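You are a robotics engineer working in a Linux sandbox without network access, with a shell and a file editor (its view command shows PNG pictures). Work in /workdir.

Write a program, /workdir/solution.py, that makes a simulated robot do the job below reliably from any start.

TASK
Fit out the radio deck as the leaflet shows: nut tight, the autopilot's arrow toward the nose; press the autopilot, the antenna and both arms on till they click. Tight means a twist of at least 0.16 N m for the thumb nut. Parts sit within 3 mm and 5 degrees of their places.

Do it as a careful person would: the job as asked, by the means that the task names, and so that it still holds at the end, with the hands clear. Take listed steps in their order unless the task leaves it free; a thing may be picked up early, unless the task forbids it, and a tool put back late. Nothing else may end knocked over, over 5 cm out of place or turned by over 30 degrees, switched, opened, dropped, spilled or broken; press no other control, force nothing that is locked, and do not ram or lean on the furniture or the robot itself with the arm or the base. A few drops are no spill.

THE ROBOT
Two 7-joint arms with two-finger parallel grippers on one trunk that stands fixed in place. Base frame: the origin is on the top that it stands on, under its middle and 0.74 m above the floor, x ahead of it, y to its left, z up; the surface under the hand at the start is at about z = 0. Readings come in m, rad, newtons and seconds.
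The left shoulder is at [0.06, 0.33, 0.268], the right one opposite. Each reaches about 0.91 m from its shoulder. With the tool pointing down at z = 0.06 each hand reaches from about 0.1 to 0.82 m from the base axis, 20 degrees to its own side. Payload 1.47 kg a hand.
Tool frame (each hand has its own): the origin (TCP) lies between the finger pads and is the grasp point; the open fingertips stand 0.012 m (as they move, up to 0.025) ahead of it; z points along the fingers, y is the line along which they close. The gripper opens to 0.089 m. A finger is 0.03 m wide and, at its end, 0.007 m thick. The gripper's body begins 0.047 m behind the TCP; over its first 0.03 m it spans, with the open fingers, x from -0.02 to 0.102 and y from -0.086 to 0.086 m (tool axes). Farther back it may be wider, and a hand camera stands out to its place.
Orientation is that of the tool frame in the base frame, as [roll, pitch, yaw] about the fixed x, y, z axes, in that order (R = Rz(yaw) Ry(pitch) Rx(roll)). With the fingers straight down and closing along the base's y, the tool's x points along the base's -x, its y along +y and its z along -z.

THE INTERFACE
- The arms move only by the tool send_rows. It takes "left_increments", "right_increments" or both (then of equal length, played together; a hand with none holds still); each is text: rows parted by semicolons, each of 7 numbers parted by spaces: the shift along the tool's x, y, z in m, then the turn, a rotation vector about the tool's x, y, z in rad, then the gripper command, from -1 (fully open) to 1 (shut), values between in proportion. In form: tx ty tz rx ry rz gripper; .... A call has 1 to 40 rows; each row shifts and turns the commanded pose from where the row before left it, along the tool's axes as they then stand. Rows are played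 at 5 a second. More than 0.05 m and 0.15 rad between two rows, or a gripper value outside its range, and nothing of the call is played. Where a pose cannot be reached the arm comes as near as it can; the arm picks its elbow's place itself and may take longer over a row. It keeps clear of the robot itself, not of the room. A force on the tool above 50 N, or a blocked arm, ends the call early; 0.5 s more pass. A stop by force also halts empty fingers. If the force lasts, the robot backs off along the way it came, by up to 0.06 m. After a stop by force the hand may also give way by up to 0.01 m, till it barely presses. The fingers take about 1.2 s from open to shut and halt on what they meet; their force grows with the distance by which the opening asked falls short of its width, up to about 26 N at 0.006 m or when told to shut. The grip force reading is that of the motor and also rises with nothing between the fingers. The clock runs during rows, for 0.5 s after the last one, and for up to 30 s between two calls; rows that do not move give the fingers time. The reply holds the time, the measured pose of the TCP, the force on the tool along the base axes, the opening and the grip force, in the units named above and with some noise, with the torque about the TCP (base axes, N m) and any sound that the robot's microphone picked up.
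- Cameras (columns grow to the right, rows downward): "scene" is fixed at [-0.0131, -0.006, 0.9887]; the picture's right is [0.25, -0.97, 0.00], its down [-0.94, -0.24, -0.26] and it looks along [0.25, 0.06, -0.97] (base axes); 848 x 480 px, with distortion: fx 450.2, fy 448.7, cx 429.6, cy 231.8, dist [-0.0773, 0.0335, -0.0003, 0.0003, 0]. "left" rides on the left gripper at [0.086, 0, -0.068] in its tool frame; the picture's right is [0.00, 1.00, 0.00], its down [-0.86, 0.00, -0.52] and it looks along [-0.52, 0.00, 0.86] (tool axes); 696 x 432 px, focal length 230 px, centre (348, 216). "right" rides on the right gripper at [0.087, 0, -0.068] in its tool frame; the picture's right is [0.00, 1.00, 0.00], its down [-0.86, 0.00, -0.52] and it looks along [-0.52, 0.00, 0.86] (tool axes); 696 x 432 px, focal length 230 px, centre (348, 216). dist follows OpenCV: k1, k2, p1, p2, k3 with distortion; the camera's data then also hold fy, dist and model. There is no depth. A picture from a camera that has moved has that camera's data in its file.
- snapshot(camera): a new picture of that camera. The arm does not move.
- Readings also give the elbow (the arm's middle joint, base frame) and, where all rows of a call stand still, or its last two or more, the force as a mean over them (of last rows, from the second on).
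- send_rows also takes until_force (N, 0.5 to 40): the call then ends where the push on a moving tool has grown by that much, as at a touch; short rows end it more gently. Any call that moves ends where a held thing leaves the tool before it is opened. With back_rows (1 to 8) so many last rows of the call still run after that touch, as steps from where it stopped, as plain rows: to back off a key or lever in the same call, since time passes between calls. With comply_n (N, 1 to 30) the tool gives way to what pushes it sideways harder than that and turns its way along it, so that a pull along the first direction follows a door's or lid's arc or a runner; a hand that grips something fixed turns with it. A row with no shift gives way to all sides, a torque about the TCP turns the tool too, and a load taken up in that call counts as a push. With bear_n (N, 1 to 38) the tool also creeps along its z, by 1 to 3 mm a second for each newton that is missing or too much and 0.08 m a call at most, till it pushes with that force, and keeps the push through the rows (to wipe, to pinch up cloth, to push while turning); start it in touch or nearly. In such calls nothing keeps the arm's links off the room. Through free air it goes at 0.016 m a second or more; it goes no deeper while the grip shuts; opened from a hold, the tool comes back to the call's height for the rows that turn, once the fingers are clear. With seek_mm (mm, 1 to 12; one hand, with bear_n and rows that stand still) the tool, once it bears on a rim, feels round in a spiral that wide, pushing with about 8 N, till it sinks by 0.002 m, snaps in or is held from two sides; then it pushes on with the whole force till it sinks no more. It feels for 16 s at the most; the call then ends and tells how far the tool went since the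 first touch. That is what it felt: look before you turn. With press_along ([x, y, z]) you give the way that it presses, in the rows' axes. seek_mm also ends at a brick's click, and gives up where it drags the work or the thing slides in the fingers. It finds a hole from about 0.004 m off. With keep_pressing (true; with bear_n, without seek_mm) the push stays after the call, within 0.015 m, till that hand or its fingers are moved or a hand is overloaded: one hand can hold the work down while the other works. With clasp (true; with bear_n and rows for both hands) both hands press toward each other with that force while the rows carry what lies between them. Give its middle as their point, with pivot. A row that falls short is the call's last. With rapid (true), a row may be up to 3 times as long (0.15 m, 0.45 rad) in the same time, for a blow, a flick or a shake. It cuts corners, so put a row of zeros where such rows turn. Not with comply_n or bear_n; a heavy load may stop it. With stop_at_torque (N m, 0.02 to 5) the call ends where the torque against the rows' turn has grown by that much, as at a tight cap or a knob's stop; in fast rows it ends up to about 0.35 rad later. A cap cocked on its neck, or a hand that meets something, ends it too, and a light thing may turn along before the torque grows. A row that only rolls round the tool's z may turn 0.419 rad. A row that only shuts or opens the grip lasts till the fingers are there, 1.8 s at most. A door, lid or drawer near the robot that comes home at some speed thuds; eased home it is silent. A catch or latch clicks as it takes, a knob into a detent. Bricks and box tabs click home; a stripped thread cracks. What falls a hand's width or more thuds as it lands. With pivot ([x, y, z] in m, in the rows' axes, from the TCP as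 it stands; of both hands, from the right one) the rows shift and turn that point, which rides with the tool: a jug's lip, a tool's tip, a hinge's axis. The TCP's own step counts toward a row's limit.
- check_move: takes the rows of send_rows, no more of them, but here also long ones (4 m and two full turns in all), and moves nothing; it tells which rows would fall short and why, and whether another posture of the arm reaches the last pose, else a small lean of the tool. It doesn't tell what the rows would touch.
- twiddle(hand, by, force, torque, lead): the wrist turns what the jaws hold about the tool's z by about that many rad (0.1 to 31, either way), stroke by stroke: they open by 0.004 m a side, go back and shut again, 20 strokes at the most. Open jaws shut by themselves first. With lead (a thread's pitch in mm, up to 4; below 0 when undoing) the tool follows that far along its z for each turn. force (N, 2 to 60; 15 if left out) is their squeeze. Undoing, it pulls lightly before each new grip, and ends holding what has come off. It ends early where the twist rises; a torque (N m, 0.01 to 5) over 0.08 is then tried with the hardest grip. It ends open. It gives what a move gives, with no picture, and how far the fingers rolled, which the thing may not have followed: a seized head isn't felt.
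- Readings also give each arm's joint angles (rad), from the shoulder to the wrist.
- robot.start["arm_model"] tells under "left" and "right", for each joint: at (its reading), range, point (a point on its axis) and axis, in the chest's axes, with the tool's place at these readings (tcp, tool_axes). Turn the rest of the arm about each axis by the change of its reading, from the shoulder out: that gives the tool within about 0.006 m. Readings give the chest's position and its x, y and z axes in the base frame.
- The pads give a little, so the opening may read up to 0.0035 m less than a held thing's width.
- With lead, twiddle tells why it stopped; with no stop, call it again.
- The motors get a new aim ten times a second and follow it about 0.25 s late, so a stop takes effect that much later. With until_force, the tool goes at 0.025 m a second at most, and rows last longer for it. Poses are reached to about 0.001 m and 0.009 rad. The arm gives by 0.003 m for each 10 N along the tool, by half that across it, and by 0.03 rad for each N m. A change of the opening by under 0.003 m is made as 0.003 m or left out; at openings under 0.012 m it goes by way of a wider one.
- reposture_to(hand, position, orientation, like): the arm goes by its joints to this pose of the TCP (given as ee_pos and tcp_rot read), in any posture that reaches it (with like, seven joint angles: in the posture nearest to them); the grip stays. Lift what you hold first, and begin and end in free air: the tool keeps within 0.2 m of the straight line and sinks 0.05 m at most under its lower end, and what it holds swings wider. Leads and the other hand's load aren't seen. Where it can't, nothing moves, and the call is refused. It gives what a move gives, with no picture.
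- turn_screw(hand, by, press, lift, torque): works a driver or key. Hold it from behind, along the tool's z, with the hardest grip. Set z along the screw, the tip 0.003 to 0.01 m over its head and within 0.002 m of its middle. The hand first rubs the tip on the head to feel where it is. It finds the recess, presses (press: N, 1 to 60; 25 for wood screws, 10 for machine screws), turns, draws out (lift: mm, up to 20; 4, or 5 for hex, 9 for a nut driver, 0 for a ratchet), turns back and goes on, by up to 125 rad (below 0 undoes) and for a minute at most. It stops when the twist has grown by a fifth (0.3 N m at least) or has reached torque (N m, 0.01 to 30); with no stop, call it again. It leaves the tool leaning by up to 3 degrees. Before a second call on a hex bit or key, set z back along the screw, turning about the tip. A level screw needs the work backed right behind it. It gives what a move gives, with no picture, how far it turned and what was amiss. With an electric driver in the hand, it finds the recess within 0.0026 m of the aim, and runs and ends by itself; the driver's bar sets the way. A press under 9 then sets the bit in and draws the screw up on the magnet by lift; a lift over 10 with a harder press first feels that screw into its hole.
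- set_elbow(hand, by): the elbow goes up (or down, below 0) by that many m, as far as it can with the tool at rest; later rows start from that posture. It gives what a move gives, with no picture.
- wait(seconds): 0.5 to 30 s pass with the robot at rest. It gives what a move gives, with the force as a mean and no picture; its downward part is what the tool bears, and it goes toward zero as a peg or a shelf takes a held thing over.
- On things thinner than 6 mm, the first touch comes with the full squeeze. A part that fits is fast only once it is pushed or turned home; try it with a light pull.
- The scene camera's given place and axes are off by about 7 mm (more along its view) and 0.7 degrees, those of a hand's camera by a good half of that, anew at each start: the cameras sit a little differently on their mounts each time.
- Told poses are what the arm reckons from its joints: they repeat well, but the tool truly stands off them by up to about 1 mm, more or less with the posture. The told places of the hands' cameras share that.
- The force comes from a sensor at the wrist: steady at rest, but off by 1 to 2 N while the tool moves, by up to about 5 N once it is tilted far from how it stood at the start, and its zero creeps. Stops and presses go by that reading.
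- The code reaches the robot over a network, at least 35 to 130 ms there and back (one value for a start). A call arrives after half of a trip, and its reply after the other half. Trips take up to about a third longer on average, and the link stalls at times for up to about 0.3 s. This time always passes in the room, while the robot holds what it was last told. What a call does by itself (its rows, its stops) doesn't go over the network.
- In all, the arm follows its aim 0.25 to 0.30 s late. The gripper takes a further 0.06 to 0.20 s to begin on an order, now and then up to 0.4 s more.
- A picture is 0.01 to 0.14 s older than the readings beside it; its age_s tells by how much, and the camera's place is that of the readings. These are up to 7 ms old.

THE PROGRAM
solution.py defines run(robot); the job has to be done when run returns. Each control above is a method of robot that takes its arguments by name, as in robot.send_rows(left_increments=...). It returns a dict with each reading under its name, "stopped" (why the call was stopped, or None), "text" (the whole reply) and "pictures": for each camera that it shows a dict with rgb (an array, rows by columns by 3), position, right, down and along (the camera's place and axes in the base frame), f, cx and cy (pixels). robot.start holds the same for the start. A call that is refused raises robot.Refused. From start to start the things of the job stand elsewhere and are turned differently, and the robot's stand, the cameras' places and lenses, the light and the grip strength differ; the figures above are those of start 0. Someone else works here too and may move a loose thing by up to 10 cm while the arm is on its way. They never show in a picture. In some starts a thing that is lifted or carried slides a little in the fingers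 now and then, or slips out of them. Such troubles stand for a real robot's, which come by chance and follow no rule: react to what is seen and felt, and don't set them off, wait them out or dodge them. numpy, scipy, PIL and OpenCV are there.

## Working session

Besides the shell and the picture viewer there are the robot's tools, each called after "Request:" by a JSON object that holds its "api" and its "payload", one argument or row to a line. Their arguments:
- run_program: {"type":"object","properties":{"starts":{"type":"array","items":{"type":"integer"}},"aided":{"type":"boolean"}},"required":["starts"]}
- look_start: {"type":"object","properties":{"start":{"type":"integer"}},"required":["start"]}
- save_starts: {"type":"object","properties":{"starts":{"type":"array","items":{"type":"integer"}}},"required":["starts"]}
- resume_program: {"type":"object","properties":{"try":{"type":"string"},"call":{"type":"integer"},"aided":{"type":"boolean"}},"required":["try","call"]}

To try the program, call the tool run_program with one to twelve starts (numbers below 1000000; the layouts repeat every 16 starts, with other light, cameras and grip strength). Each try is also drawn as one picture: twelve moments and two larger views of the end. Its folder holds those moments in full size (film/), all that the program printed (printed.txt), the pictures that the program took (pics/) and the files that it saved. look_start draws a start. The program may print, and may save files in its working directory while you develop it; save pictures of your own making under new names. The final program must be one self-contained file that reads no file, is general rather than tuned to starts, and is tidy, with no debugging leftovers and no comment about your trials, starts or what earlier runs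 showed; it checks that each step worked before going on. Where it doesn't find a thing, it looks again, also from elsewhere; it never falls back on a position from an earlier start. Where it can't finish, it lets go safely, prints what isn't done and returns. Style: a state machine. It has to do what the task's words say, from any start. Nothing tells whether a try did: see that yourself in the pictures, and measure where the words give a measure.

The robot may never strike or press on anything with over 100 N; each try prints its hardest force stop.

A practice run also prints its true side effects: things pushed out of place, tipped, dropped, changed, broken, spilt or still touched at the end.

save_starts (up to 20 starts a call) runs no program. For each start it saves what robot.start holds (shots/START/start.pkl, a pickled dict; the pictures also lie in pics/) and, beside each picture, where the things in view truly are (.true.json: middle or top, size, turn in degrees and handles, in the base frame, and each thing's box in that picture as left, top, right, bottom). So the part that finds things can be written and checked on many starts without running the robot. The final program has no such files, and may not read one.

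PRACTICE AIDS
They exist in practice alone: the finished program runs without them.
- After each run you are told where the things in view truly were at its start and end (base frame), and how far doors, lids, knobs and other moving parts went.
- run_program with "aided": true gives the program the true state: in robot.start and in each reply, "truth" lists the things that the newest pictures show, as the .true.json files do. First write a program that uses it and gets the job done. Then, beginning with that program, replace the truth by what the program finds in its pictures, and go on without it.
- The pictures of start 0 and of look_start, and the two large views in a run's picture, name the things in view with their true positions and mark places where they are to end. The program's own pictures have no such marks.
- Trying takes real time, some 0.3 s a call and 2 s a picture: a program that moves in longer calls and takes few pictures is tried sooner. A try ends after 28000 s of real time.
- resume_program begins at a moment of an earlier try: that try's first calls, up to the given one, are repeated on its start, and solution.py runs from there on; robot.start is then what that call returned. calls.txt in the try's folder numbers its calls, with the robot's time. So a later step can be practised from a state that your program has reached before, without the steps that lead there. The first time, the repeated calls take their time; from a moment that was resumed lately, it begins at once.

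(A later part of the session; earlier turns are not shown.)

```bash
cd /workdir && ls && wc -l src/*.py && cat build.py && cat src/a_head.py src/b_geom.py src/c_things.py
```

```text
__pycache__
bak
build.py
dev
devtools.py
devwrap.py
lg
lib.py
old
pics
py
runs
shots
solution.py
src
start0
util.py
view
    9 src/a_head.py
  193 src/b_geom.py
  180 src/c_things.py
  120 src/d_view.py
  121 src/e_edges.py
  139 src/f_arm.py
  150 src/g_find.py
  148 src/h_room.py
  199 src/i_plan.py
  108 src/j_eyes.py
  307 src/k_job.py
 1674 total
"""dev: python build.py [final | dev [extra.py]]  -> solution.py ; also writes lib.py for offline use"""
import glob,sys
parts=[open(f).read().strip('\n') for f in sorted(glob.glob('/workdir/src/*.py'))]
code='\n\n\n'.join(parts)+'\n'
open('/workdir/lib.py','w').write(code)
mode=sys.argv[1] if len(sys.argv)>1 else 'lib'
if mode=='final':
    code=''.join(l for l in code.splitlines(True) if not l.rstrip().endswith('#dev'))
    open('/workdir/solution.py','w').write(code)
elif mode=='dev':
    extra=open(sys.argv[2]).read() if len(sys.argv)>2 else ''
    open('/workdir/solution.py','w').write(code+'\n'+extra+'\nimport sys; sys.path.insert(0,"/workdir")\nimport devwrap; run=devwrap.wrap(run,globals())\n')
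import functools
import re
import warnings

import cv2
import numpy as np
from scipy import ndimage
from scipy.spatial.transform import Rotation

# ---------------------------------------------------------------- geometry

X, Y, Z = np.eye(3)
rad = np.radians


def unit(v):
    return np.asarray(v, float) / np.linalg.norm(v)


def skew(v):
    return np.array([[0, -v[2], v[1]], [v[2], 0, -v[0]], [-v[1], v[0], 0]])


def turn(vector):
    """Rotation matrix of a rotation vector."""
    angle = np.linalg.norm(vector)
    if angle < 1e-12:
        return np.eye(3)
    k = skew(np.asarray(vector) / angle)
    return np.eye(3) + np.sin(angle) * k + (1 - np.cos(angle)) * k @ k


def turn_vector(matrix):
    return Rotation.from_matrix(matrix).as_rotvec()


def pose(place=(0, 0, 0), axes=None):
    t = np.eye(4)
    t[:3, 3] = place
    if axes is not None:
        t[:3, :3] = axes
    return t


def flat_pose(x, y, yaw, z=0.0):
    return pose((x, y, z), turn(Z * yaw))


def twist(v):
    """Pose of three shifts and a rotation vector."""
    return pose(v[:3], turn(v[3:6]))


def inverse(t):
    return pose(-t[:3, :3].T @ t[:3, 3], t[:3, :3].T)


def apply(t, points):
    return np.asarray(points) @ t[:3, :3].T + t[:3, 3]


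def shifted(t, by):
    return pose(by) @ t


def wrap(angle):
    return (angle + np.pi) % (2 * np.pi) - np.pi


def angle_between(a, b):
    return float(np.arccos(np.clip(unit(a) @ unit(b), -1, 1)))


def apart(a, b, point=(0, 0, 0)):
    """How far a point lies apart in two poses, and the angle between them."""
    return np.linalg.norm(apply(a, point) - apply(b, point)), np.linalg.norm(turn_vector(a[:3, :3].T @ b[:3, :3]))


def rectangle(sx, sy, cx=0.0, cy=0.0):
    return np.array([(-1, -1), (1, -1), (1, 1), (-1, 1)]) * (sx / 2, sy / 2) + (cx, cy)


def circle(diameter, cx=0.0, cy=0.0, sides=20):
    a = np.arange(sides) * 2 * np.pi / sides
    return np.c_[np.cos(a), np.sin(a)] * diameter / 2 * 1.008 + (cx, cy)


class Solid:
    """A convex body of one colour through outlines at given heights, in mm; a mark is a thin patch on a face."""

    def __init__(self, colour, layers, axes=(0, 1, 2), mark=False):
        rings = np.array([np.c_[outline, np.full(len(outline), z)] for outline, z in layers]) / 1000
        self.rings = rings[:, :, np.argsort(axes)]
        self.colour, self.mark = colour, mark
        self.corners = self.rings.reshape(-1, 3)
        low, high = self.rings[:-1], self.rings[1:]
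        sides = np.cross(np.roll(high, -1, 1) - low, high - np.roll(low, -1, 1))
        lids = [np.cross(r - r.mean(0), np.roll(r, -1, 0) - r.mean(0)).sum(0) for r in self.rings[[0, -1]]]
        normals = np.vstack([sides.reshape(-1, 3), lids])
        anchors = np.vstack([low.reshape(-1, 3), self.rings[[0, -1], 0]])
        normals *= np.sign(((anchors - self.corners.mean(0)) * normals).sum(1))[:, None]
        self.normals = normals / np.linalg.norm(normals, axis=1)[:, None]
        self.offsets = (self.normals * anchors).sum(1)
        count = self.rings.shape[1]
        walls = self.normals[:-2].reshape(-1, count, 3)
        bands = np.concatenate([np.tile(self.normals[-2], (1, count, 1)), walls, np.tile(self.normals[-1], (1, count, 1))])
        around = np.stack([self.rings, np.roll(self.rings, -1, 1), bands[:-1], bands[1:]], 2)
        upright = np.stack([low, high, walls, np.roll(walls, 1, 1)], 2)
        self.edges = around[-1] if mark else np.concatenate([around, upright]).reshape(-1, 4, 3)


def prism(colour, outline, z0, z1, axes=(0, 1, 2)):
    return Solid(colour, [(outline, z0), (outline, z1)], axes)


def mark(colour, outline, z, side=1, axes=(0, 1, 2)):
    return Solid(colour, [(outline, z - 0.05 * side), (outline, z + 0.05 * side)], axes, mark=True)


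def block(colour, sx, sy, profile, cx=0.0, cy=0.0):
    """A box whose profile lists heights and how far the walls are drawn in there."""
    return Solid(colour, [(rectangle(sx - 2 * k, sy - 2 * k, cx, cy), z) for z, k in profile])


def lathe(colour, profile, cx=0.0, cy=0.0, sides=20):
    """A round body whose profile lists heights and diameters."""
    return Solid(colour, [(circle(d, cx, cy, sides), z) for z, d in profile])


class Shape:
    """A union of convex solids."""

    def __init__(self, solids):
        self.solids = solids
        self.normals = np.vstack([s.normals for s in solids])
        self.offsets = np.concatenate([s.offsets for s in solids])
        counts = [len(s.offsets) for s in solids]
        self.first = np.cumsum([0] + counts[:-1])
        self.colours = np.array([s.colour for s in solids])
        self.edges = np.concatenate([s.edges for s in solids])
        self.corners = np.vstack([s.corners for s in solids if not s.mark] or [solids[0].corners])
        self.middle = (self.corners.min(0) + self.corners.max(0)) / 2
        self.radius = np.linalg.norm(self.corners - self.middle, axis=1).max()
        self.centres = np.array([s.corners.mean(0) for s in solids])
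        self.radii = np.array([np.linalg.norm(s.corners - c, axis=1).max() for s, c in zip(solids, self.centres)])

    def cast(self, eye, rays):
        """First hits of rays from the eye: the multiple of each ray, the colour and the normal there."""
        depth = np.full(len(rays), np.inf)
        colour = np.full(len(rays), NOTHING)
        normal = np.zeros((len(rays), 3))
        directions = rays / np.sqrt((rays ** 2).sum(1))[:, None]

        def passing(index, centre, radius):
            tangent = ((centre - eye) ** 2).sum() - radius ** 2
            return index[directions[index] @ (centre - eye) > np.sqrt(tangent)] if tangent > 0 else index

        near = passing(np.arange(len(rays)), self.middle, self.radius)
        for solid, centre, radius in zip(self.solids, self.centres, self.radii):
            index = passing(near, centre, radius)
            if not len(index):
                continue
            slope = rays[index] @ solid.normals.T
            slope[slope == 0] = 1e-12
            t = (solid.offsets - solid.normals @ eye) / slope
            entries = np.where(slope < 0, t, -np.inf)
            enter = entries.max(1)
            hit = (enter < np.where(slope > 0, t, np.inf).min(1)) & (enter > 0) & (enter < depth[index])
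            index = index[hit]
            depth[index], colour[index] = enter[hit], solid.colour
            normal[index] = solid.normals[entries[hit].argmax(1)]
        return depth, colour, normal

    def gap(self, points):
        """Distance of each point from the shape (a lower bound; below zero inside)."""
        heights = points @ self.normals.T - self.offsets
        return np.maximum.reduceat(heights, self.first, axis=1).min(1)

    def skin(self, spacing):
        """Evenly spread points on the outside, with their normals (as long as the area that each stands for) and colours."""
        low, high = self.corners.min(0), self.corners.max(0)
        counts = np.maximum(np.round((high - low) / spacing), 2).astype(int)
        cell, pieces = (high - low) / counts, []
        for axis in range(3):
            lines = [[self.middle[k]] if k == axis else low[k] + cell[k] * (np.arange(counts[k]) + 0.5) for k in range(3)]
            grid = np.stack(np.meshgrid(*lines), -1).reshape(-1, 3)
            for side in (-50, 50):
                eye = self.middle + side * np.eye(3)[axis]
                depth, colour, normal = self.cast(eye, grid - eye)
                hit = np.isfinite(depth) & (np.abs(normal).argmax(1) == axis)
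                area = cell.prod() / cell[axis] / np.abs(normal[hit, axis])
                pieces.append((eye + depth[hit, None] * (grid[hit] - eye), normal[hit] * area[:, None], colour[hit]))
        return [np.concatenate(column) for column in zip(*pieces)]

    def cloud(self):
        """Points on the faces and edges, dense enough to keep a finger out."""
        spacing = 0.015 if self.radius > 0.2 else 0.004
        lines = [np.linspace(a, b, int(2 * np.linalg.norm(b - a) / spacing) + 2)
                 for s in self.solids if not s.mark for a, b in s.edges[:, :2]]
        points = np.vstack([self.skin(spacing)[0], *lines])
        return points[np.unique(np.round(points / (0.35 * spacing)), axis=0, return_index=True)[1]]
# ---------------------------------------------------------------- the things, in mm

# Each colour is told relative to the table's, in logarithms: brightness, red against blue and green against magenta.
NOTHING, UNKNOWN, TABLE, BROWN, PAPER, WOOD, CHAR, GREY, SKY, BLUE, RED, ORANGE, BLACK, WHITE, STEEL, GOLD = range(16)
TONES = np.array([  # mean, spread
    [(0, 0, 0), (9, 9, 9)], [(-1, 0, 0), (9, 9, 9)],
    [(-0.05, 0, 0), (0.22, 0.022, 0.01)], [(-0.3, 0.56, 0), (0.15, 0.05, 0.02)],
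    [(0.25, 0.09, -0.03), (0.22, 0.03, 0.015)], [(0.15, 0.34, 0.04), (0.2, 0.045, 0.018)],
    [(-1.2, 0.15, 0), (0.4, 0.18, 0.04)], [(-0.65, -0.03, -0.05), (0.32, 0.04, 0.017)],
    [(-0.55, -0.85, -0.03), (0.2, 0.13, 0.035)], [(-0.75, -0.6, -0.1), (0.35, 0.17, 0.03)],
    [(-0.7, 1.15, -0.45), (0.45, 0.4, 0.15)], [(-0.45, 0.85, -0.08), (0.45, 0.27, 0.045)],
    [(-0.95, 0.01, -0.04), (0.38, 0.04, 0.02)], [(0.28, 0.055, -0.032), (0.28, 0.035, 0.015)],
    [(-0.05, 0.13, -0.02), (0.3, 0.09, 0.025)], [(-0.25, 0.65, 0.1), (0.4, 0.3, 0.1)]])
TONE_OF_LOGS = np.array([(1 / 3, 1, -0.5), (1 / 3, 0, 1), (1 / 3, -1, -0.5)], np.float32)
PALETTE = 125 * np.exp(TONES[:, 0] @ np.linalg.inv(TONE_OF_LOGS))

DECK_TOP = 34.7
SLOTS, STUD_X, SPLINE_X, AUTOPILOT_Y, BATTERY_Y, SOCKET_Y = (28, -28), -9, 10, 84, 144, 202


def cradle(y, length, width, height):
    """Two U-shaped walls on the deck that face each other."""
    outlines = [rectangle(4, width, s * (length - 4) / 2, y) for s in (-1, 1)]
    outlines += [rectangle(15, 4, s * (length - 15) / 2, y + r * (width - 4) / 2) for s in (-1, 1) for r in (-1, 1)]
    return [prism(GREY, outline, DECK_TOP, DECK_TOP + height) for outline in outlines]


def deck_shape():
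    """The origin lies on the table between the slots, y points to the nose and x to the splines' side."""
    top = DECK_TOP
    outline = np.array([(-48, -55), (48, -55), (48, 190), (34, 230), (-34, 230), (-48, 190)])
    plate = prism(CHAR, outline, top - 4.8, top - 0.1)
    plate.edges = plate.edges[:len(outline)]
    solids = [plate, mark(WOOD, outline, top - 0.1), prism(SKY, rectangle(44, 30, 0, AUTOPILOT_Y), top, top + 1.4),
              lathe(STEEL, [(top, 12), (top + 7.4, 12)], STUD_X), lathe(STEEL, [(top, 6), (top + 30.4, 6)], STUD_X, 0, 12),
              lathe(GREY, [(top, 25.7), (top + 2.3, 25.7)], 0, SOCKET_Y),
              lathe(GREY, [(top, 17.8), (top + 20.4, 17.8)], 0, SOCKET_Y), mark(BLACK, circle(10.1, 0, SOCKET_Y), top + 20.4)]
    solids += [mark(CHAR, rectangle(40.7, 20.7, 0, y), top) for y in SLOTS]
    for y in (-52, 57, 180):
        for support in (prism(UNKNOWN, rectangle(128, 18, 0, y), 0, 3), prism(CHAR, rectangle(95, 6, 0, y), 3, top - 4.8)):
            support.edges = support.edges[:0]
            solids.append(support)
    return Shape(solids + cradle(AUTOPILOT_Y, 58.8, 44.8, 6.2) + cradle(BATTERY_Y, 79, 43, 8.2))


def fingertip(opening):
    """How far the fingertips stand ahead of the TCP, in m."""
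    return np.interp(opening, [0.011, 0.022, 0.033, 0.04, 0.056, 0.071, 0.089],
                     [0.0247, 0.0246, 0.0239, 0.0232, 0.0209, 0.017, 0.0113])


def gripper_shape(opening):
    """What a hand's camera sees of its own gripper, in the tool's frame."""
    half, tip = opening * 500, fingertip(opening) * 1000

    def blade(x, end, r):
        return np.array([(-x, tip - 39), (x, tip - 39), (x, end - r), (x - r, end), (r - x, end), (-x, end - r)])

    layers = [(blade(14.8, tip - 0.5, 2), 0, 2), (blade(15.9, tip, 2), 2, 7.2), (blade(8.5, tip - 7, 4), 7.2, 14),
              (rectangle(30, 50, 0, tip - 62), 2, 42)]
    fingers = [prism(UNKNOWN, outline, s * (half + a), s * (half + b), (0, 2, 1)) for outline, a, b in layers for s in (-1, 1)]
    return Shape(fingers + [prism(UNKNOWN, rectangle(66, 130), -120, -47)])


def servo_shape():
    label = mark(WHITE, rectangle(30, 17, 0, 14), -10, -1, (0, 2, 1))
    return Shape([block(BLUE, 40, 20, [(0, 1.4), (1.4, 0), (35.4, 0), (36.3, 0.9)]), prism(BLUE, rectangle(54, 19), 26.2, 28.7),
                  lathe(BLUE, [(36.3, 13), (38.3, 13)], SPLINE_X),
                  lathe(GOLD, [(38.3, 5.4), (44, 5.4), (44.8, 4)], SPLINE_X, 0, 12), label])


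def bar_shape():
    lips = [block(RED, 4, 13, [(0, 0.8), (0.8, 0), (6, 0)], s * 41) for s in (-1, 1)]
    hole = circle(6.6, sides=12)
    return Shape([prism(RED, rectangle(86, 13), 6, 12.8), mark(CHAR, hole, 12.8), mark(CHAR, hole, 6, -1), *lips])


def nut_shape():
    return Shape([lathe(BLACK, [(0, 13), (0.6, 14), (9, 14)]), lathe(BLACK, [(9, 25.3), (20, 25.3)])])


def servo_arm_shape():
    plate = np.array([(-18, -3.5), (0, -6), (18, -3.5), (18, 3.5), (0, 6), (-18, 3.5)])
    return Shape([lathe(WHITE, [(0, 11), (0.5, 12), (6, 12)]), prism(WHITE, plate, 6, 10)])


def battery_shape():
    return Shape([block(ORANGE, 70, 34, [(0, 1.8), (1.8, 0), (18.2, 0), (20, 1.8)]), mark(GREY, rectangle(60, 27), 20)])


def autopilot_shape():
    arrow = [mark(WHITE, np.array([(-11.3, 1.5), (11.3, 1.5), (0, 14.5)]), 17), mark(WHITE, rectangle(9, 15, 0, -6), 17)]
    return Shape([block(BLACK, 50, 36, [(0, 1.3), (1.3, 0), (15.7, 0), (17, 1.3)]), *arrow])


def antenna_shape():
    return Shape([lathe(BLACK, [(0, 7.6), (1, 9.6), (44, 9.6)], sides=12),
                  lathe(WHITE, [(44, 37.8), (45.6, 42), (54.2, 42), (57.7, 37.2)], sides=24)])


def strip_shape():
    pegs = [lathe(GREY, [(8, 9), (13.9, 9)], x, 0, 12) for x in (-54, 0, 54)]
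    return Shape([prism(GREY, rectangle(144, 40), 0, 8), *pegs])


def holder_shape():
    return Shape([lathe(GREY, [(0, 48), (3, 48)], sides=24), lathe(GREY, [(3, 17), (19.5, 17)])])


def board_shape():
    """A leaflet that leans back; the origin is the middle of its foot and x points behind it."""
    return Shape([Solid(PAPER, [(rectangle(4, 420, 2), 0), (rectangle(4, 420, 137), 265)])])


class Kind:
    """A sort of thing.

    turns tells how often it looks the same in a turn about its z. downs are the directions that can point down while
    it lies on the table; a perch is a height at which it may be found upright but is not to be put. A pinch is two
    opposite flats for the jaws: the axis across them, their middle and the size of the box that they span.
    """

    def __init__(self, name, shape, colour, turns=1, downs=((0, 0, -1),), pinches=(), perch=None):
        self.name, self.shape, self.colour = name, shape, colour
        self.symmetries = np.array([flat_pose(0, 0, 2 * np.pi * k / turns) for k in range(turns)])
        self.rests = [self.rest(down) for down in downs]
        self.stances = self.rests if perch is None else [pose(Z * perch / 1000), *self.rests]
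        self.pinches = [(axis, np.array(middle) / 1000, np.array(size) / 1000) for axis, middle, size in pinches]
        self.skin = shape.skin(min(shape.radius / 7, 0.014))
        points, _, colours = self.skin
        self.anchor = points[colours == colour].mean(0)

    def rest(self, down):
        """The pose in which the thing lies on the table with that direction down."""
        across = np.cross(down, -Z)
        axes = turn((unit(across) if across.any() else Y) * angle_between(down, -Z))
        return pose(-Z * (self.shape.corners @ axes[2]).min(), axes)


class Thing:
    """One thing of a kind. Its pose is None while it is held or lost; then `near` is where to look for it first."""

    def __init__(self, kind, place=None):
        self.kind, self.shape, self.pose = kind, kind.shape, place
        self.fixed, self.near = kind not in LOOSE, None

    @property
    def middle(self):
        return apply(self.pose, self.shape.middle)

    def lose(self, near):
        self.pose, self.near, self.fixed = None, near, False


FOOT, TOP, SIDES, ENDS = (0, 0, -1), (0, 0, 1), [(0, 1, 0), (0, -1, 0)], [(1, 0, 0), (-1, 0, 0)]
DECK = Kind('deck', deck_shape(), WOOD)
BOARD = Kind('leaflet', board_shape(), PAPER)
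STRIP = Kind('peg strip', strip_shape(), GREY, 2)
HOLDER = Kind('antenna holder', holder_shape(), GREY, 24)
SERVO = Kind('servo', servo_shape(), BLUE, 1, [FOOT, *SIDES, (25, 0, -7), (-25, 0, -7), (-8.5, 0, 27)],
             [(1, (0, 0, 18.4), (38, 20, 34)), (0, (0, 0, 27.45), (54, 18, 2))])
BAR = Kind('clamp bar', bar_shape(), RED, 2, [FOOT, SIDES[0], ENDS[0], TOP],
           [(1, (0, 0, 9.4), (84, 13, 6)), (2, (0, 0, 9.4), (76, 12, 6.8))])
NUT = Kind('thumb nut', nut_shape(), BLACK, 24, [FOOT, ENDS[0], (9, 0, -5.3), TOP], [(1, (0, 0, 14.5), (2, 25.3, 10))])
SERVO_ARM = Kind('servo arm', servo_arm_shape(), WHITE, 2, [FOOT, TOP, (0.14, 1, 0), (-0.14, 1, 0)],
                 [(1, (0, 0, 5.2), (2, 12, 9.2)), (0, (0, 0, 8), (36, 6.5, 3.5))], perch=14)
BATTERY = Kind('battery', battery_shape(), ORANGE, 2, [FOOT, SIDES[0], ENDS[0], TOP],
               [(1, (0, 0, 10), (68, 34, 16.4)), (0, (0, 0, 10), (70, 32, 16.4))])
AUTOPILOT = Kind('autopilot', autopilot_shape(), BLACK, 1, [FOOT, *SIDES, *ENDS, TOP],
                 [(1, (0, 0, 8.5), (48, 36, 14.4)), (0, (0, 0, 8.5), (50, 34, 14.4))])
ANTENNA = Kind('antenna', antenna_shape(), WHITE, 24, [ENDS[0], (45, 0, -16.8), TOP], [(1, (0, 0, 49.9), (2, 42, 8.6))], perch=0)
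LOOSE = [STRIP, BATTERY, BAR, SERVO, SERVO, ANTENNA, AUTOPILOT, HOLDER, SERVO_ARM, SERVO_ARM, NUT]


def stand_shape(shoulders):
    """The arms' bases and the camera's mast."""
    solids = [lathe(UNKNOWN, [(0, 70), (900, 70)], sides=12), lathe(UNKNOWN, [(0, 120), (45, 120)], sides=12)]
    for x, y, z in np.array(shoulders) * 1000:
        solids += [lathe(UNKNOWN, [(0, 130), (15, 130)], x, y, 12), lathe(UNKNOWN, [(0, 100), (z, 100)], x, y, 12)]
    return Shape(solids)
```

```bash
cd /workdir && cat src/k_job.py src/f_arm.py
```

```text
# ---------------------------------------------------------------- the job

class Step:
    """A part's seat on the deck (mm), how far above it the part may first touch (mm), and how it is made fast."""

    def __init__(self, name, kind, x, y, z, yaw, mouth, fastening, steepest=32):
        self.name, self.kind, self.fastening = name, kind, fastening
        self.seat = flat_pose(x / 1000, y / 1000, rad(yaw), (DECK_TOP + z) / 1000)
        self.mouth, self.steepest = mouth / 1000, rad(steepest)


STEPS = [Step('front servo', SERVO, 0, SLOTS[0], -26.2, 0, 26.2, 'rest'),
         Step('rear servo', SERVO, 0, SLOTS[1], -26.2, 0, 26.2, 'rest'),
         Step('clamp bar', BAR, STUD_X, 0, 4.1, 90, 20.3, 'rest'),
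         Step('thumb nut', NUT, STUD_X, 0, 16.9, 0, 13.5, 'screw', 8),
         Step('front servo arm', SERVO_ARM, SPLINE_X, SLOTS[0], 12.1, 90, 6.5, 'click'),
         Step('rear servo arm', SERVO_ARM, SPLINE_X, SLOTS[1], 12.1, 90, 6.5, 'click'),
         Step('battery', BATTERY, 0, BATTERY_Y, 0, 0, 8.2, 'rest'),
         Step('autopilot', AUTOPILOT, 0, AUTOPILOT_Y, 1.4, 0, 4.8, 'click'),
         Step('antenna', ANTENNA, 0, SOCKET_Y, 2.3, 0, 18.1, 'click', 50)]
SETBACKS, CARRIES = 8, 14  # allowed for each step


class Job:
    """The state machine: each state does its piece of work and returns the next state."""

    def __init__(self, robot):
        self.arms = self.left, self.right = Arm(robot, 'left'), Arm(robot, 'right')
        self.room = Room(self.arms)
        self.scout = Scout(self.room)
        self.seated = {}
        self.arm, self.step, self.thing, self.move, self.planner = self.left, None, None, None, None
        self.setbacks = self.carries = 0

    def run(self):
        state = self.clear_view
        while state:
            note('STATE', getattr(state, '__name__', 'survey'))  #dev
            try:
                state = state()
            except Trouble as trouble:
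                print(f'{self.step.name if self.step else "looking about"}: {trouble}')
                note('TROUBLE', trouble)  #dev
                self.setbacks += 1
                state = self.recover if self.setbacks <= SETBACKS else self.give_up if state != self.give_up else None
        undone = [step.name for step in STEPS if step not in self.seated]
        print('Not done: ' + ', '.join(undone) if undone else 'The radio deck is fitted out.')

    # ---- helpers

    def parking(self, arm):
        if arm is self.left:
            return tool_pose((0.1, 0.72, 0.33), rad(85))
        deck_y = np.inf if self.room.deck.pose is None else self.room.deck.pose[1, 3]
        return tool_pose((0.3, min(-0.33, deck_y - 0.55), 0.4), 0)

    def use(self, arm):
        """Gets the other arm out of the way."""
        if arm is not self.arm:
            self.room.travel(self.arm, self.parking(self.arm))
        self.arm = arm

    def deck_middle(self):
        return apply(self.room.deck.pose, DECK.shape.middle)

    def lift(self, shift=(0, 0, 0)):
        """Takes the load straight up to the height for carrying, after a step aside."""
        arm = self.arm
        aside = shifted(arm.aim, shift)
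        rise = CARRY_HEIGHT - apply(aside @ arm.in_hand, arm.load.shape.corners)[:, 2].min()
        way = between(arm.aim, aside, 0.006) if np.any(shift) else []
        if not arm.play(way + between(aside, shifted(aside, Z * max(rise, 0.01)), 0.015)):
            raise Trouble('the hand could not lift it')

    def sight_load(self, view):
        in_hand = self.scout.in_hand(self.arm, view)
        if in_hand is None:
            raise Trouble('it is not made out between the fingers')
        self.arm.in_hand = in_hand

    def above_seat(self):
        """How far the held part stands above its seat."""
        return (self.arm.tool @ self.arm.in_hand - self.move.target)[2, 3]

    # ---- states: getting to know the room

    def clear_view(self):
        for arm in self.arms[::-1]:
            arm.line(shifted(arm.aim, Z * max(0.01, 0.34 - arm.aim[2, 3])))
        self.room.travel(self.right, self.parking(self.right))
        return self.find_deck

    def find_deck(self):
        for y in (0.22, 0.45, 0.0):
            views = self.scout.looks(self.left, [tool_pose((0.33, y, 0.32), 0, rad(31))])
            if self.scout.find_deck(views):
                self.scout.find_boards(views)
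                return functools.partial(self.survey, views)
        raise Trouble('the deck is not to be seen')

    def survey(self, first_views):
        room, scout = self.room, self.scout
        room.travel(self.right, self.parking(self.right))
        views = scout.looks(self.left, scout.circuit(self.left, self.deck_middle()) + scout.overview())
        room.deck.pose = calibrate(self.left, views[:6], room.deck, [], [0.01, 0.01, 0.03])
        views += first_views
        scout.find_boards(views[-3:])
        for thing in room.loose:
            scout.find(thing, views, scout.bench())
        scout.show(views)
        room.chart(views)
        return self.choose

    def locate(self):
        """Looks for lost things, first round the places where they were and then over the whole bench."""
        room, scout = self.room, self.scout
        self.arm.grip(FULL_OPENING)
        for thing in room.loose:
            if thing.pose is None and thing.near is not None:
                views = scout.looks(self.arm, scout.circuit(self.arm, thing.near))
                scout.review(views, [t for t in room.things() if not t.fixed])
                for lost in room.loose:
                    if lost.pose is None and lost.near is not None:
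                        scout.find(lost, views, lost.near[:2] + [[-0.15], [0.15]])
        if any(t.pose is None and (t.near is not None or t is self.thing) for t in room.loose):
            self.use(self.left)
            self.arm.grip(FULL_OPENING)
            views = scout.looks(self.left, scout.overview())
            scout.review(views, [t for t in room.things() if not t.fixed])
            for thing in room.loose:
                if thing.pose is None:
                    scout.find(thing, views, scout.bench(), count=8)
        if self.thing.pose is None:
            raise Trouble('the part is not to be seen')
        for thing in room.loose:
            thing.near = None
        return self.plan

    # ---- states: bringing a part

    def choose(self):
        self.step = next((step for step in STEPS if step not in self.seated), None)
        if not self.step:
            return self.finish
        note('==== STEP', self.step.name)  #dev
        self.setbacks = self.carries = 0
        self.thing = min((t for t in self.room.loose if t.kind is self.step.kind and not t.fixed), key=lambda t: t.pose is None)
        return self.plan

    def plan(self):
        if self.thing.pose is None or any(t.pose is None and t.near is not None for t in self.room.loose):
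            return self.locate
        self.carries += 1
        if self.carries > CARRIES:
            return self.give_up
        self.planner = Planner(self.room, self.arms, self.thing, self.room.deck.pose @ self.step.seat, self.step.steepest)
        self.move = self.planner.next_move()
        m = self.move; note('move', m.arm.name, round(m.cost, 1), 'final' if m.final else m.target[:3, 3], 'tip', mm(apply(m.grip, (0, 0, fingertip(m.width)))), 'z', m.grip[:3, 2], m.width, m.spare, m.release, m.way_out)  #dev
        return self.approach

    def approach(self):
        """Brings the open jaws round the part, making sure on the way that it and its neighbours are still there."""
        move, thing, room, scout = self.move, self.thing, self.room, self.scout
        self.use(move.arm)
        arm = self.arm
        if not arm.calibrated:
            views = scout.looks(arm, scout.circuit(arm, self.deck_middle()))
            calibrate(arm, views, room.deck, room.things(room.deck), [0.001, 0.001, 0.003])
        planned = move.source
        if not room.try_travel(arm, backed_off(move.tool)):
            self.fail_grip('the hand does not get over it')
        arm.grip(move.width + 2 * move.spare)
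        top = (apply(inverse(move.grip), thing.shape.corners)[:, 2]).min()
        for short in (max(fingertip(move.width) - top, 0) + 0.014, 0):
            view = scout.look(arm, thing)
            sighting = Sighting(thing.kind, move.source, [view])
            note('hover', diff(move.source, sighting.pose), tell(sighting))  #dev
            if sighting.support < 0.55 or sighting.agreement < 0.08:
                thing.lose(thing.middle)
                raise Trouble('the part is not where it was')
            thing.pose = move.source = sighting.pose
            neighbours = [t for t in room.things(thing) if not t.fixed and np.linalg.norm(t.middle - thing.middle) < 0.17]
            shift, angle = apart(planned, move.source, thing.shape.middle)
            if not scout.review([view], neighbours) or shift > 0.004 or angle > rad(7):
                return self.withdraw
            goal = along(move.tool, -short)
            start = along(goal, min((inverse(goal) @ arm.aim)[2, 3] + 0.003, -0.004))
            if not arm.play([start, *between(start, goal, 0.012)], until_force=6):
                self.fail_grip('the hand met something on its way down')
        return self.grasp

    def fail_grip(self, why):
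        self.room.failures.append((self.arm, self.move.tool))
        raise Trouble(why)

    def grasp(self):
        move, thing, arm = self.move, self.thing, self.arm
        arm.grip(0)
        if not -0.0035 < arm.opening - move.width < 0.002:
            thing.lose(thing.middle)
            arm.grip(move.width + 2 * move.spare)
            raise Trouble('the jaws did not shut on the part')
        arm.load, arm.grasped, thing.pose = thing, arm.opening, None
        arm.in_hand = inverse(arm.tool) @ move.source
        arm.in_hand[1, 3] = inverse(move.grip)[1, 3]
        self.scout.in_hand(arm, self.scout.look(arm))  #dev
        self.lift(move.way_out)
        return self.carry

    def carry(self):
        move, arm = self.move, self.arm
        rise = max(CARRY_HEIGHT - apply(move.target, self.thing.shape.corners)[:, 2].min(), 0.03)
        self.room.travel(arm, shifted(move.target @ inverse(arm.in_hand), Z * rise))
        return self.align if move.final else self.set_down

    def set_down(self):
        move, arm = self.move, self.arm
        self.sight_load(self.scout.look(arm))
        tool = move.target @ inverse(arm.in_hand)
        arm.line(shifted(tool, Z * 0.014), 0.015, until_force=6)
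        arm.line(shifted(tool, -Z * 0.003), 0.002, until_force=2.5)
        note('set down height', mm(self.above_seat()))  #dev
        return self.let_go

    # ---- states: fitting a part

    def align(self):
        """Brings the part over its seat, as one picture shows the two."""
        move, room, arm, scout = self.move, self.room, self.arm, self.scout
        seat = inverse(room.deck.pose) @ move.target
        for _ in range(2):
            view = scout.look(arm, room.deck)
            view.add(self.thing.shape, view.tool @ arm.in_hand)
            deck = Sighting(DECK, room.deck.pose, [view], FIXED)
            note('deck', diff(room.deck.pose, deck.pose, seat[:3, 3]), tell(deck))  #dev
            if deck.support < 0.6:
                raise Trouble('the deck is not made out')
            scout.show([view])
            self.sight_load(view)
            move.target = deck.pose @ seat
            if _ == 0:
                arm.line(shifted(move.target @ inverse(arm.in_hand), Z * (self.step.mouth + 0.006)), 0.012)
        return self.insert

    def insert(self):
        move, step, arm = self.move, self.step, self.arm
        tool = move.target @ inverse(arm.in_hand)
        arm.play([shifted(tool, Z * h) for h in np.linspace(step.mouth + 0.003, -0.002, int(step.mouth / 0.003) + 3)], until_force=5)
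        note('height', mm(arm.tool[:3, 3] - tool[:3, 3]))  #dev
        down = (arm.aim[:3, :3].T @ -Z).tolist()
        if self.above_seat() > max(step.mouth - 0.003, 0.003) and step.fastening != 'screw':
            arm.play([arm.aim] * 2, bear_n=10, seek_mm=4, press_along=down)
            note('seek height', mm(arm.tool[:3, 3] - tool[:3, 3]))  #dev
        if step.fastening == 'click':
            arm.play([arm.aim] * 8, bear_n=30, press_along=down)
            note('press height', mm(arm.tool[:3, 3] - tool[:3, 3]))  #dev
        if step.fastening == 'screw':
            for _ in range(3):
                arm.read(arm.robot.twiddle(hand=arm.name, by=25, force=15, torque=0.22, lead=1.0))
                arm.aim = arm.tool
                note('twiddle height', mm(arm.tool[:3, 3] - tool[:3, 3]))  #dev
                if self.above_seat() < 0.001: break
        return self.let_go

    def let_go(self):
        move, thing, arm = self.move, self.thing, self.arm
        arm.grip(move.width + 2 * move.release)
        thing.pose, arm.load = move.target, None
        arm.line(backed_off(arm.aim, 0.11), 0.015)
        sighting = Sighting(thing.kind, thing.pose, [self.scout.look(arm, thing)], FREE)
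        note('left at', diff(thing.pose, sighting.pose), tell(sighting))  #dev
        if move.final:
            thing.fixed = True
            self.seated[self.step] = thing
            return self.choose
        return self.plan

    # ---- states: setbacks and the end

    def withdraw(self):
        self.arm.line(backed_off(self.arm.aim), 0.015)
        return self.plan

    def recover(self):
        arm = self.arm
        if not self.left.calibrated:
            return self.clear_view
        if arm.load and arm.opening < arm.grasped - 0.004:
            arm.load.lose(apply(arm.tool @ arm.in_hand, arm.load.shape.middle) * (1, 1, 0))
            arm.load = None
        if not arm.load:
            return self.withdraw
        self.lift()
        if not self.planner.put_aside(self.move):
            raise Trouble('there is no place to put it down')
        return self.carry

    def give_up(self):
        return None

    def finish(self):
        self.use(self.left)
        self.scout.looks(self.left, self.scout.circuit(self.left, self.deck_middle(), 0.2))


def run(robot):
    Job(robot).run()
# ---------------------------------------------------------------- the arms

FULL_OPENING = 0.089


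class Trouble(Exception):
    """A step did not go as planned."""


def tool_pose(place, heading, lean=0.0):
    """Fingers down, the camera on the side of the heading, and the fingers leaning toward that side."""
    return pose(place, turn(Z * heading) @ turn(-Y * lean) @ np.diag([1, -1, -1]))


def between(a, b, step=0.04, angle=0.13):
    """Poses along the straight way from a to b, without a."""
    swing = turn_vector(a[:3, :3].T @ b[:3, :3])
    shift = b[:3, 3] - a[:3, 3]
    count = int(max(1, np.ceil(np.linalg.norm(shift) / step), np.ceil(np.linalg.norm(swing) / angle)))
    return [pose(a[:3, 3] + shift * s, a[:3, :3] @ turn(swing * s)) for s in np.arange(1, count + 1) / count]


class Arm:
    """One arm with its gripper and camera: its kinematics, its readings and its controls."""

    def __init__(self, robot, name):
        model, chest = robot.start['arm_model'][name], np.array(robot.start['chest position'])
        self.robot, self.name = robot, name
        self.zero = np.array(model['at'])
        self.low, self.high = np.array(model['range']).T
        self.pivots = np.array(model['point']) + chest
        self.axes = np.array([unit(axis) for axis in model['axis']])
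        self.zero_tool = pose(np.array(model['tcp']) + chest, turn(turn_vector(np.array(model['tool_axes']).T)))
        self.shoulder = self.pivots[0]
        self.read(robot.start)
        self.aim, self.asked = self.tool, FULL_OPENING
        self.mount = inverse(self.tool) @ camera_pose(robot.start['pictures'][name])
        self.mount_error = np.eye(4)
        self.calibrated, self.table_tone = False, None
        self.load, self.in_hand, self.grasped = None, None, 0.0

    def forward(self, joints):
        """The tool's poses and the joints' places and axes for rows of joint angles."""
        axes, shift = np.tile(np.eye(3), (len(joints), 1, 1)), np.zeros((len(joints), 3))
        places, directions = [], []
        for pivot, axis, angles in zip(self.pivots, self.axes, (joints - self.zero).T[:, :, None, None]):
            places.append(axes @ pivot + shift)
            directions.append(axes @ axis)
            axes = axes @ (np.eye(3) + np.sin(angles) * skew(axis) + (1 - np.cos(angles)) * skew(axis) @ skew(axis))
            shift = places[-1] - axes @ pivot
        motion = np.tile(np.eye(4), (len(joints), 1, 1))
        motion[:, :3, :3], motion[:, :3, 3] = axes, shift
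        return motion @ self.zero_tool, np.stack(places, 1), np.stack(directions, 1)

    def solve(self, tools):
        """Joint angles for tool poses with the elbow up, and whether they keep clear of the joints' ends."""
        tools = np.reshape(tools, (-1, 4, 4))
        wrist = tools[:, :3, 3] - 0.27 * tools[:, :3, 2] - self.shoulder
        joints = np.tile([0, 0, 0, 2.0, 0, 1.1, 0], (len(tools), 1))
        joints[:, 0] = np.arctan2(wrist[:, 1], wrist[:, 0]) * self.axes[0, 2]
        free = [0, 1, 3, 4, 5]
        for _ in range(16):
            now, places, axes = self.forward(joints)
            slopes = np.concatenate([np.cross(axes, now[:, None, :3, 3] - places),
                                     0.3 * np.cross(axes, now[:, None, :3, 2])], 2)[:, free]
            miss = np.c_[(tools - now)[:, :3, 3], 0.3 * (tools - now)[:, :3, 2]]
            step = np.linalg.solve(slopes @ slopes.transpose(0, 2, 1) + 2e-5 * np.eye(5), slopes @ miss[:, :, None])[:, :, 0]
            joints[:, free] += step / np.maximum(1, np.abs(step).max(1, keepdims=True) / 0.4)
        sine = (np.cross(now[:, :3, 0], tools[:, :3, 0]) * axes[:, 6]).sum(1)
        joints[:, 6] = np.arctan2(sine, (now[:, :3, 0] * tools[:, :3, 0]).sum(1))
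        low = np.maximum(self.low + 0.1, [-2.2, -9, -9, 0.65, -1.9, 0.12, -2.85])
        high = np.minimum(self.high - 0.03, [2.2, 9, 9, 9, 1.9, 9, 2.85])
        return joints, (np.abs(miss).max(1) < 5e-4) & (joints > low).all(1) & (joints < high).all(1)

    def links(self, joints):
        """Points along the arm's links, from the shoulder to the gripper's flange, for rows of joint angles."""
        tools, places, _ = self.forward(joints)
        knots = np.concatenate([places[:, [1, 3, 5, 6]], (tools[:, :3, 3] - 0.14 * tools[:, :3, 2])[:, None]], 1)
        spots = np.r_[np.arange(0, 2, 0.2), 2, 3, 3.5, 3.999]
        index, share = spots.astype(int), (spots % 1)[:, None]
        return knots[:, index] * (1 - share) + knots[:, index + 1] * share

    def read(self, reply):
        def reading(key):
            return np.array(reply[f'{self.name}_{key}'])
        self.tool = pose(reading('ee_pos'), Rotation.from_euler('xyz', reading('tcp_rot')).as_matrix())
        self.joints, self.force, self.torque = reading('joint angles'), reading('ft_force'), reading('torque')
        self.opening, self.squeeze = float(reading('opening')), float(reading('finger_force'))
        self.stopped, self.text = reply.get('stopped'), reply.get('text', '')

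    def rows(self, poses):
        steps = [inverse(a) @ b for a, b in zip([self.aim, *poses], poses)]
        command = np.clip(1 - 2 * self.asked / FULL_OPENING, -1, 1)
        return ';'.join(' '.join(f'{v:.6f}' for v in (*s[:3, 3], *turn_vector(s[:3, :3]), command)) for s in steps)

    def play(self, poses, **options):
        """Moves through the poses; tells whether the tool got to the last."""
        poses = [step for a, b in zip([self.aim, *poses], poses) for step in between(a, b)]
        self.read(self.robot.send_rows(**{f'{self.name}_increments': self.rows(poses)}, **options))
        miss = inverse(poses[-1]) @ self.tool
        arrived = not self.stopped and np.linalg.norm(miss[:3, 3]) < 0.006 and np.linalg.norm(turn_vector(miss[:3, :3])) < 0.05
        touch = re.search(r"row (\d+).*on the row's line", self.stopped or '')
        if touch:
            start, end = [self.aim, *poses][int(touch[1]) - 1:][:2]
            way = unit((end - start)[:3, 3] + 1e-9)
            self.aim = shifted(end, way * (way @ (self.tool - end)[:3, 3]))
        else:
            self.aim = poses[-1] if arrived and 'bear_n' not in options else self.tool
        self.check_load()
        return arrived

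    def check_load(self):
        if self.load and self.asked == 0 and self.opening < self.grasped - 0.004:
            raise Trouble(f'the {self.load.kind.name} slipped out of the fingers')

    def line(self, target, step=0.04, **options):
        return self.play(between(self.aim, target, step), **options)

    def grip(self, opening):
        self.asked = opening
        self.play([self.aim])

    def reposture(self, target):
        """Goes by the joints to the elbow-up posture at the target."""
        with warnings.catch_warnings():
            warnings.simplefilter('ignore')
            angles = Rotation.from_matrix(target[:3, :3]).as_euler('xyz')
        try:
            self.read(self.robot.reposture_to(hand=self.name, position=target[:3, 3].tolist(), orientation=angles.tolist(),
                                              like=self.solve(target)[0][0].tolist()))
        except self.robot.Refused:
            self.stopped = None
            return False
        self.aim = self.tool if self.stopped else target
        self.check_load()
        return not self.stopped

    def look(self):
        return View(self.robot.snapshot(camera=self.name)['pictures'][self.name], self)
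```

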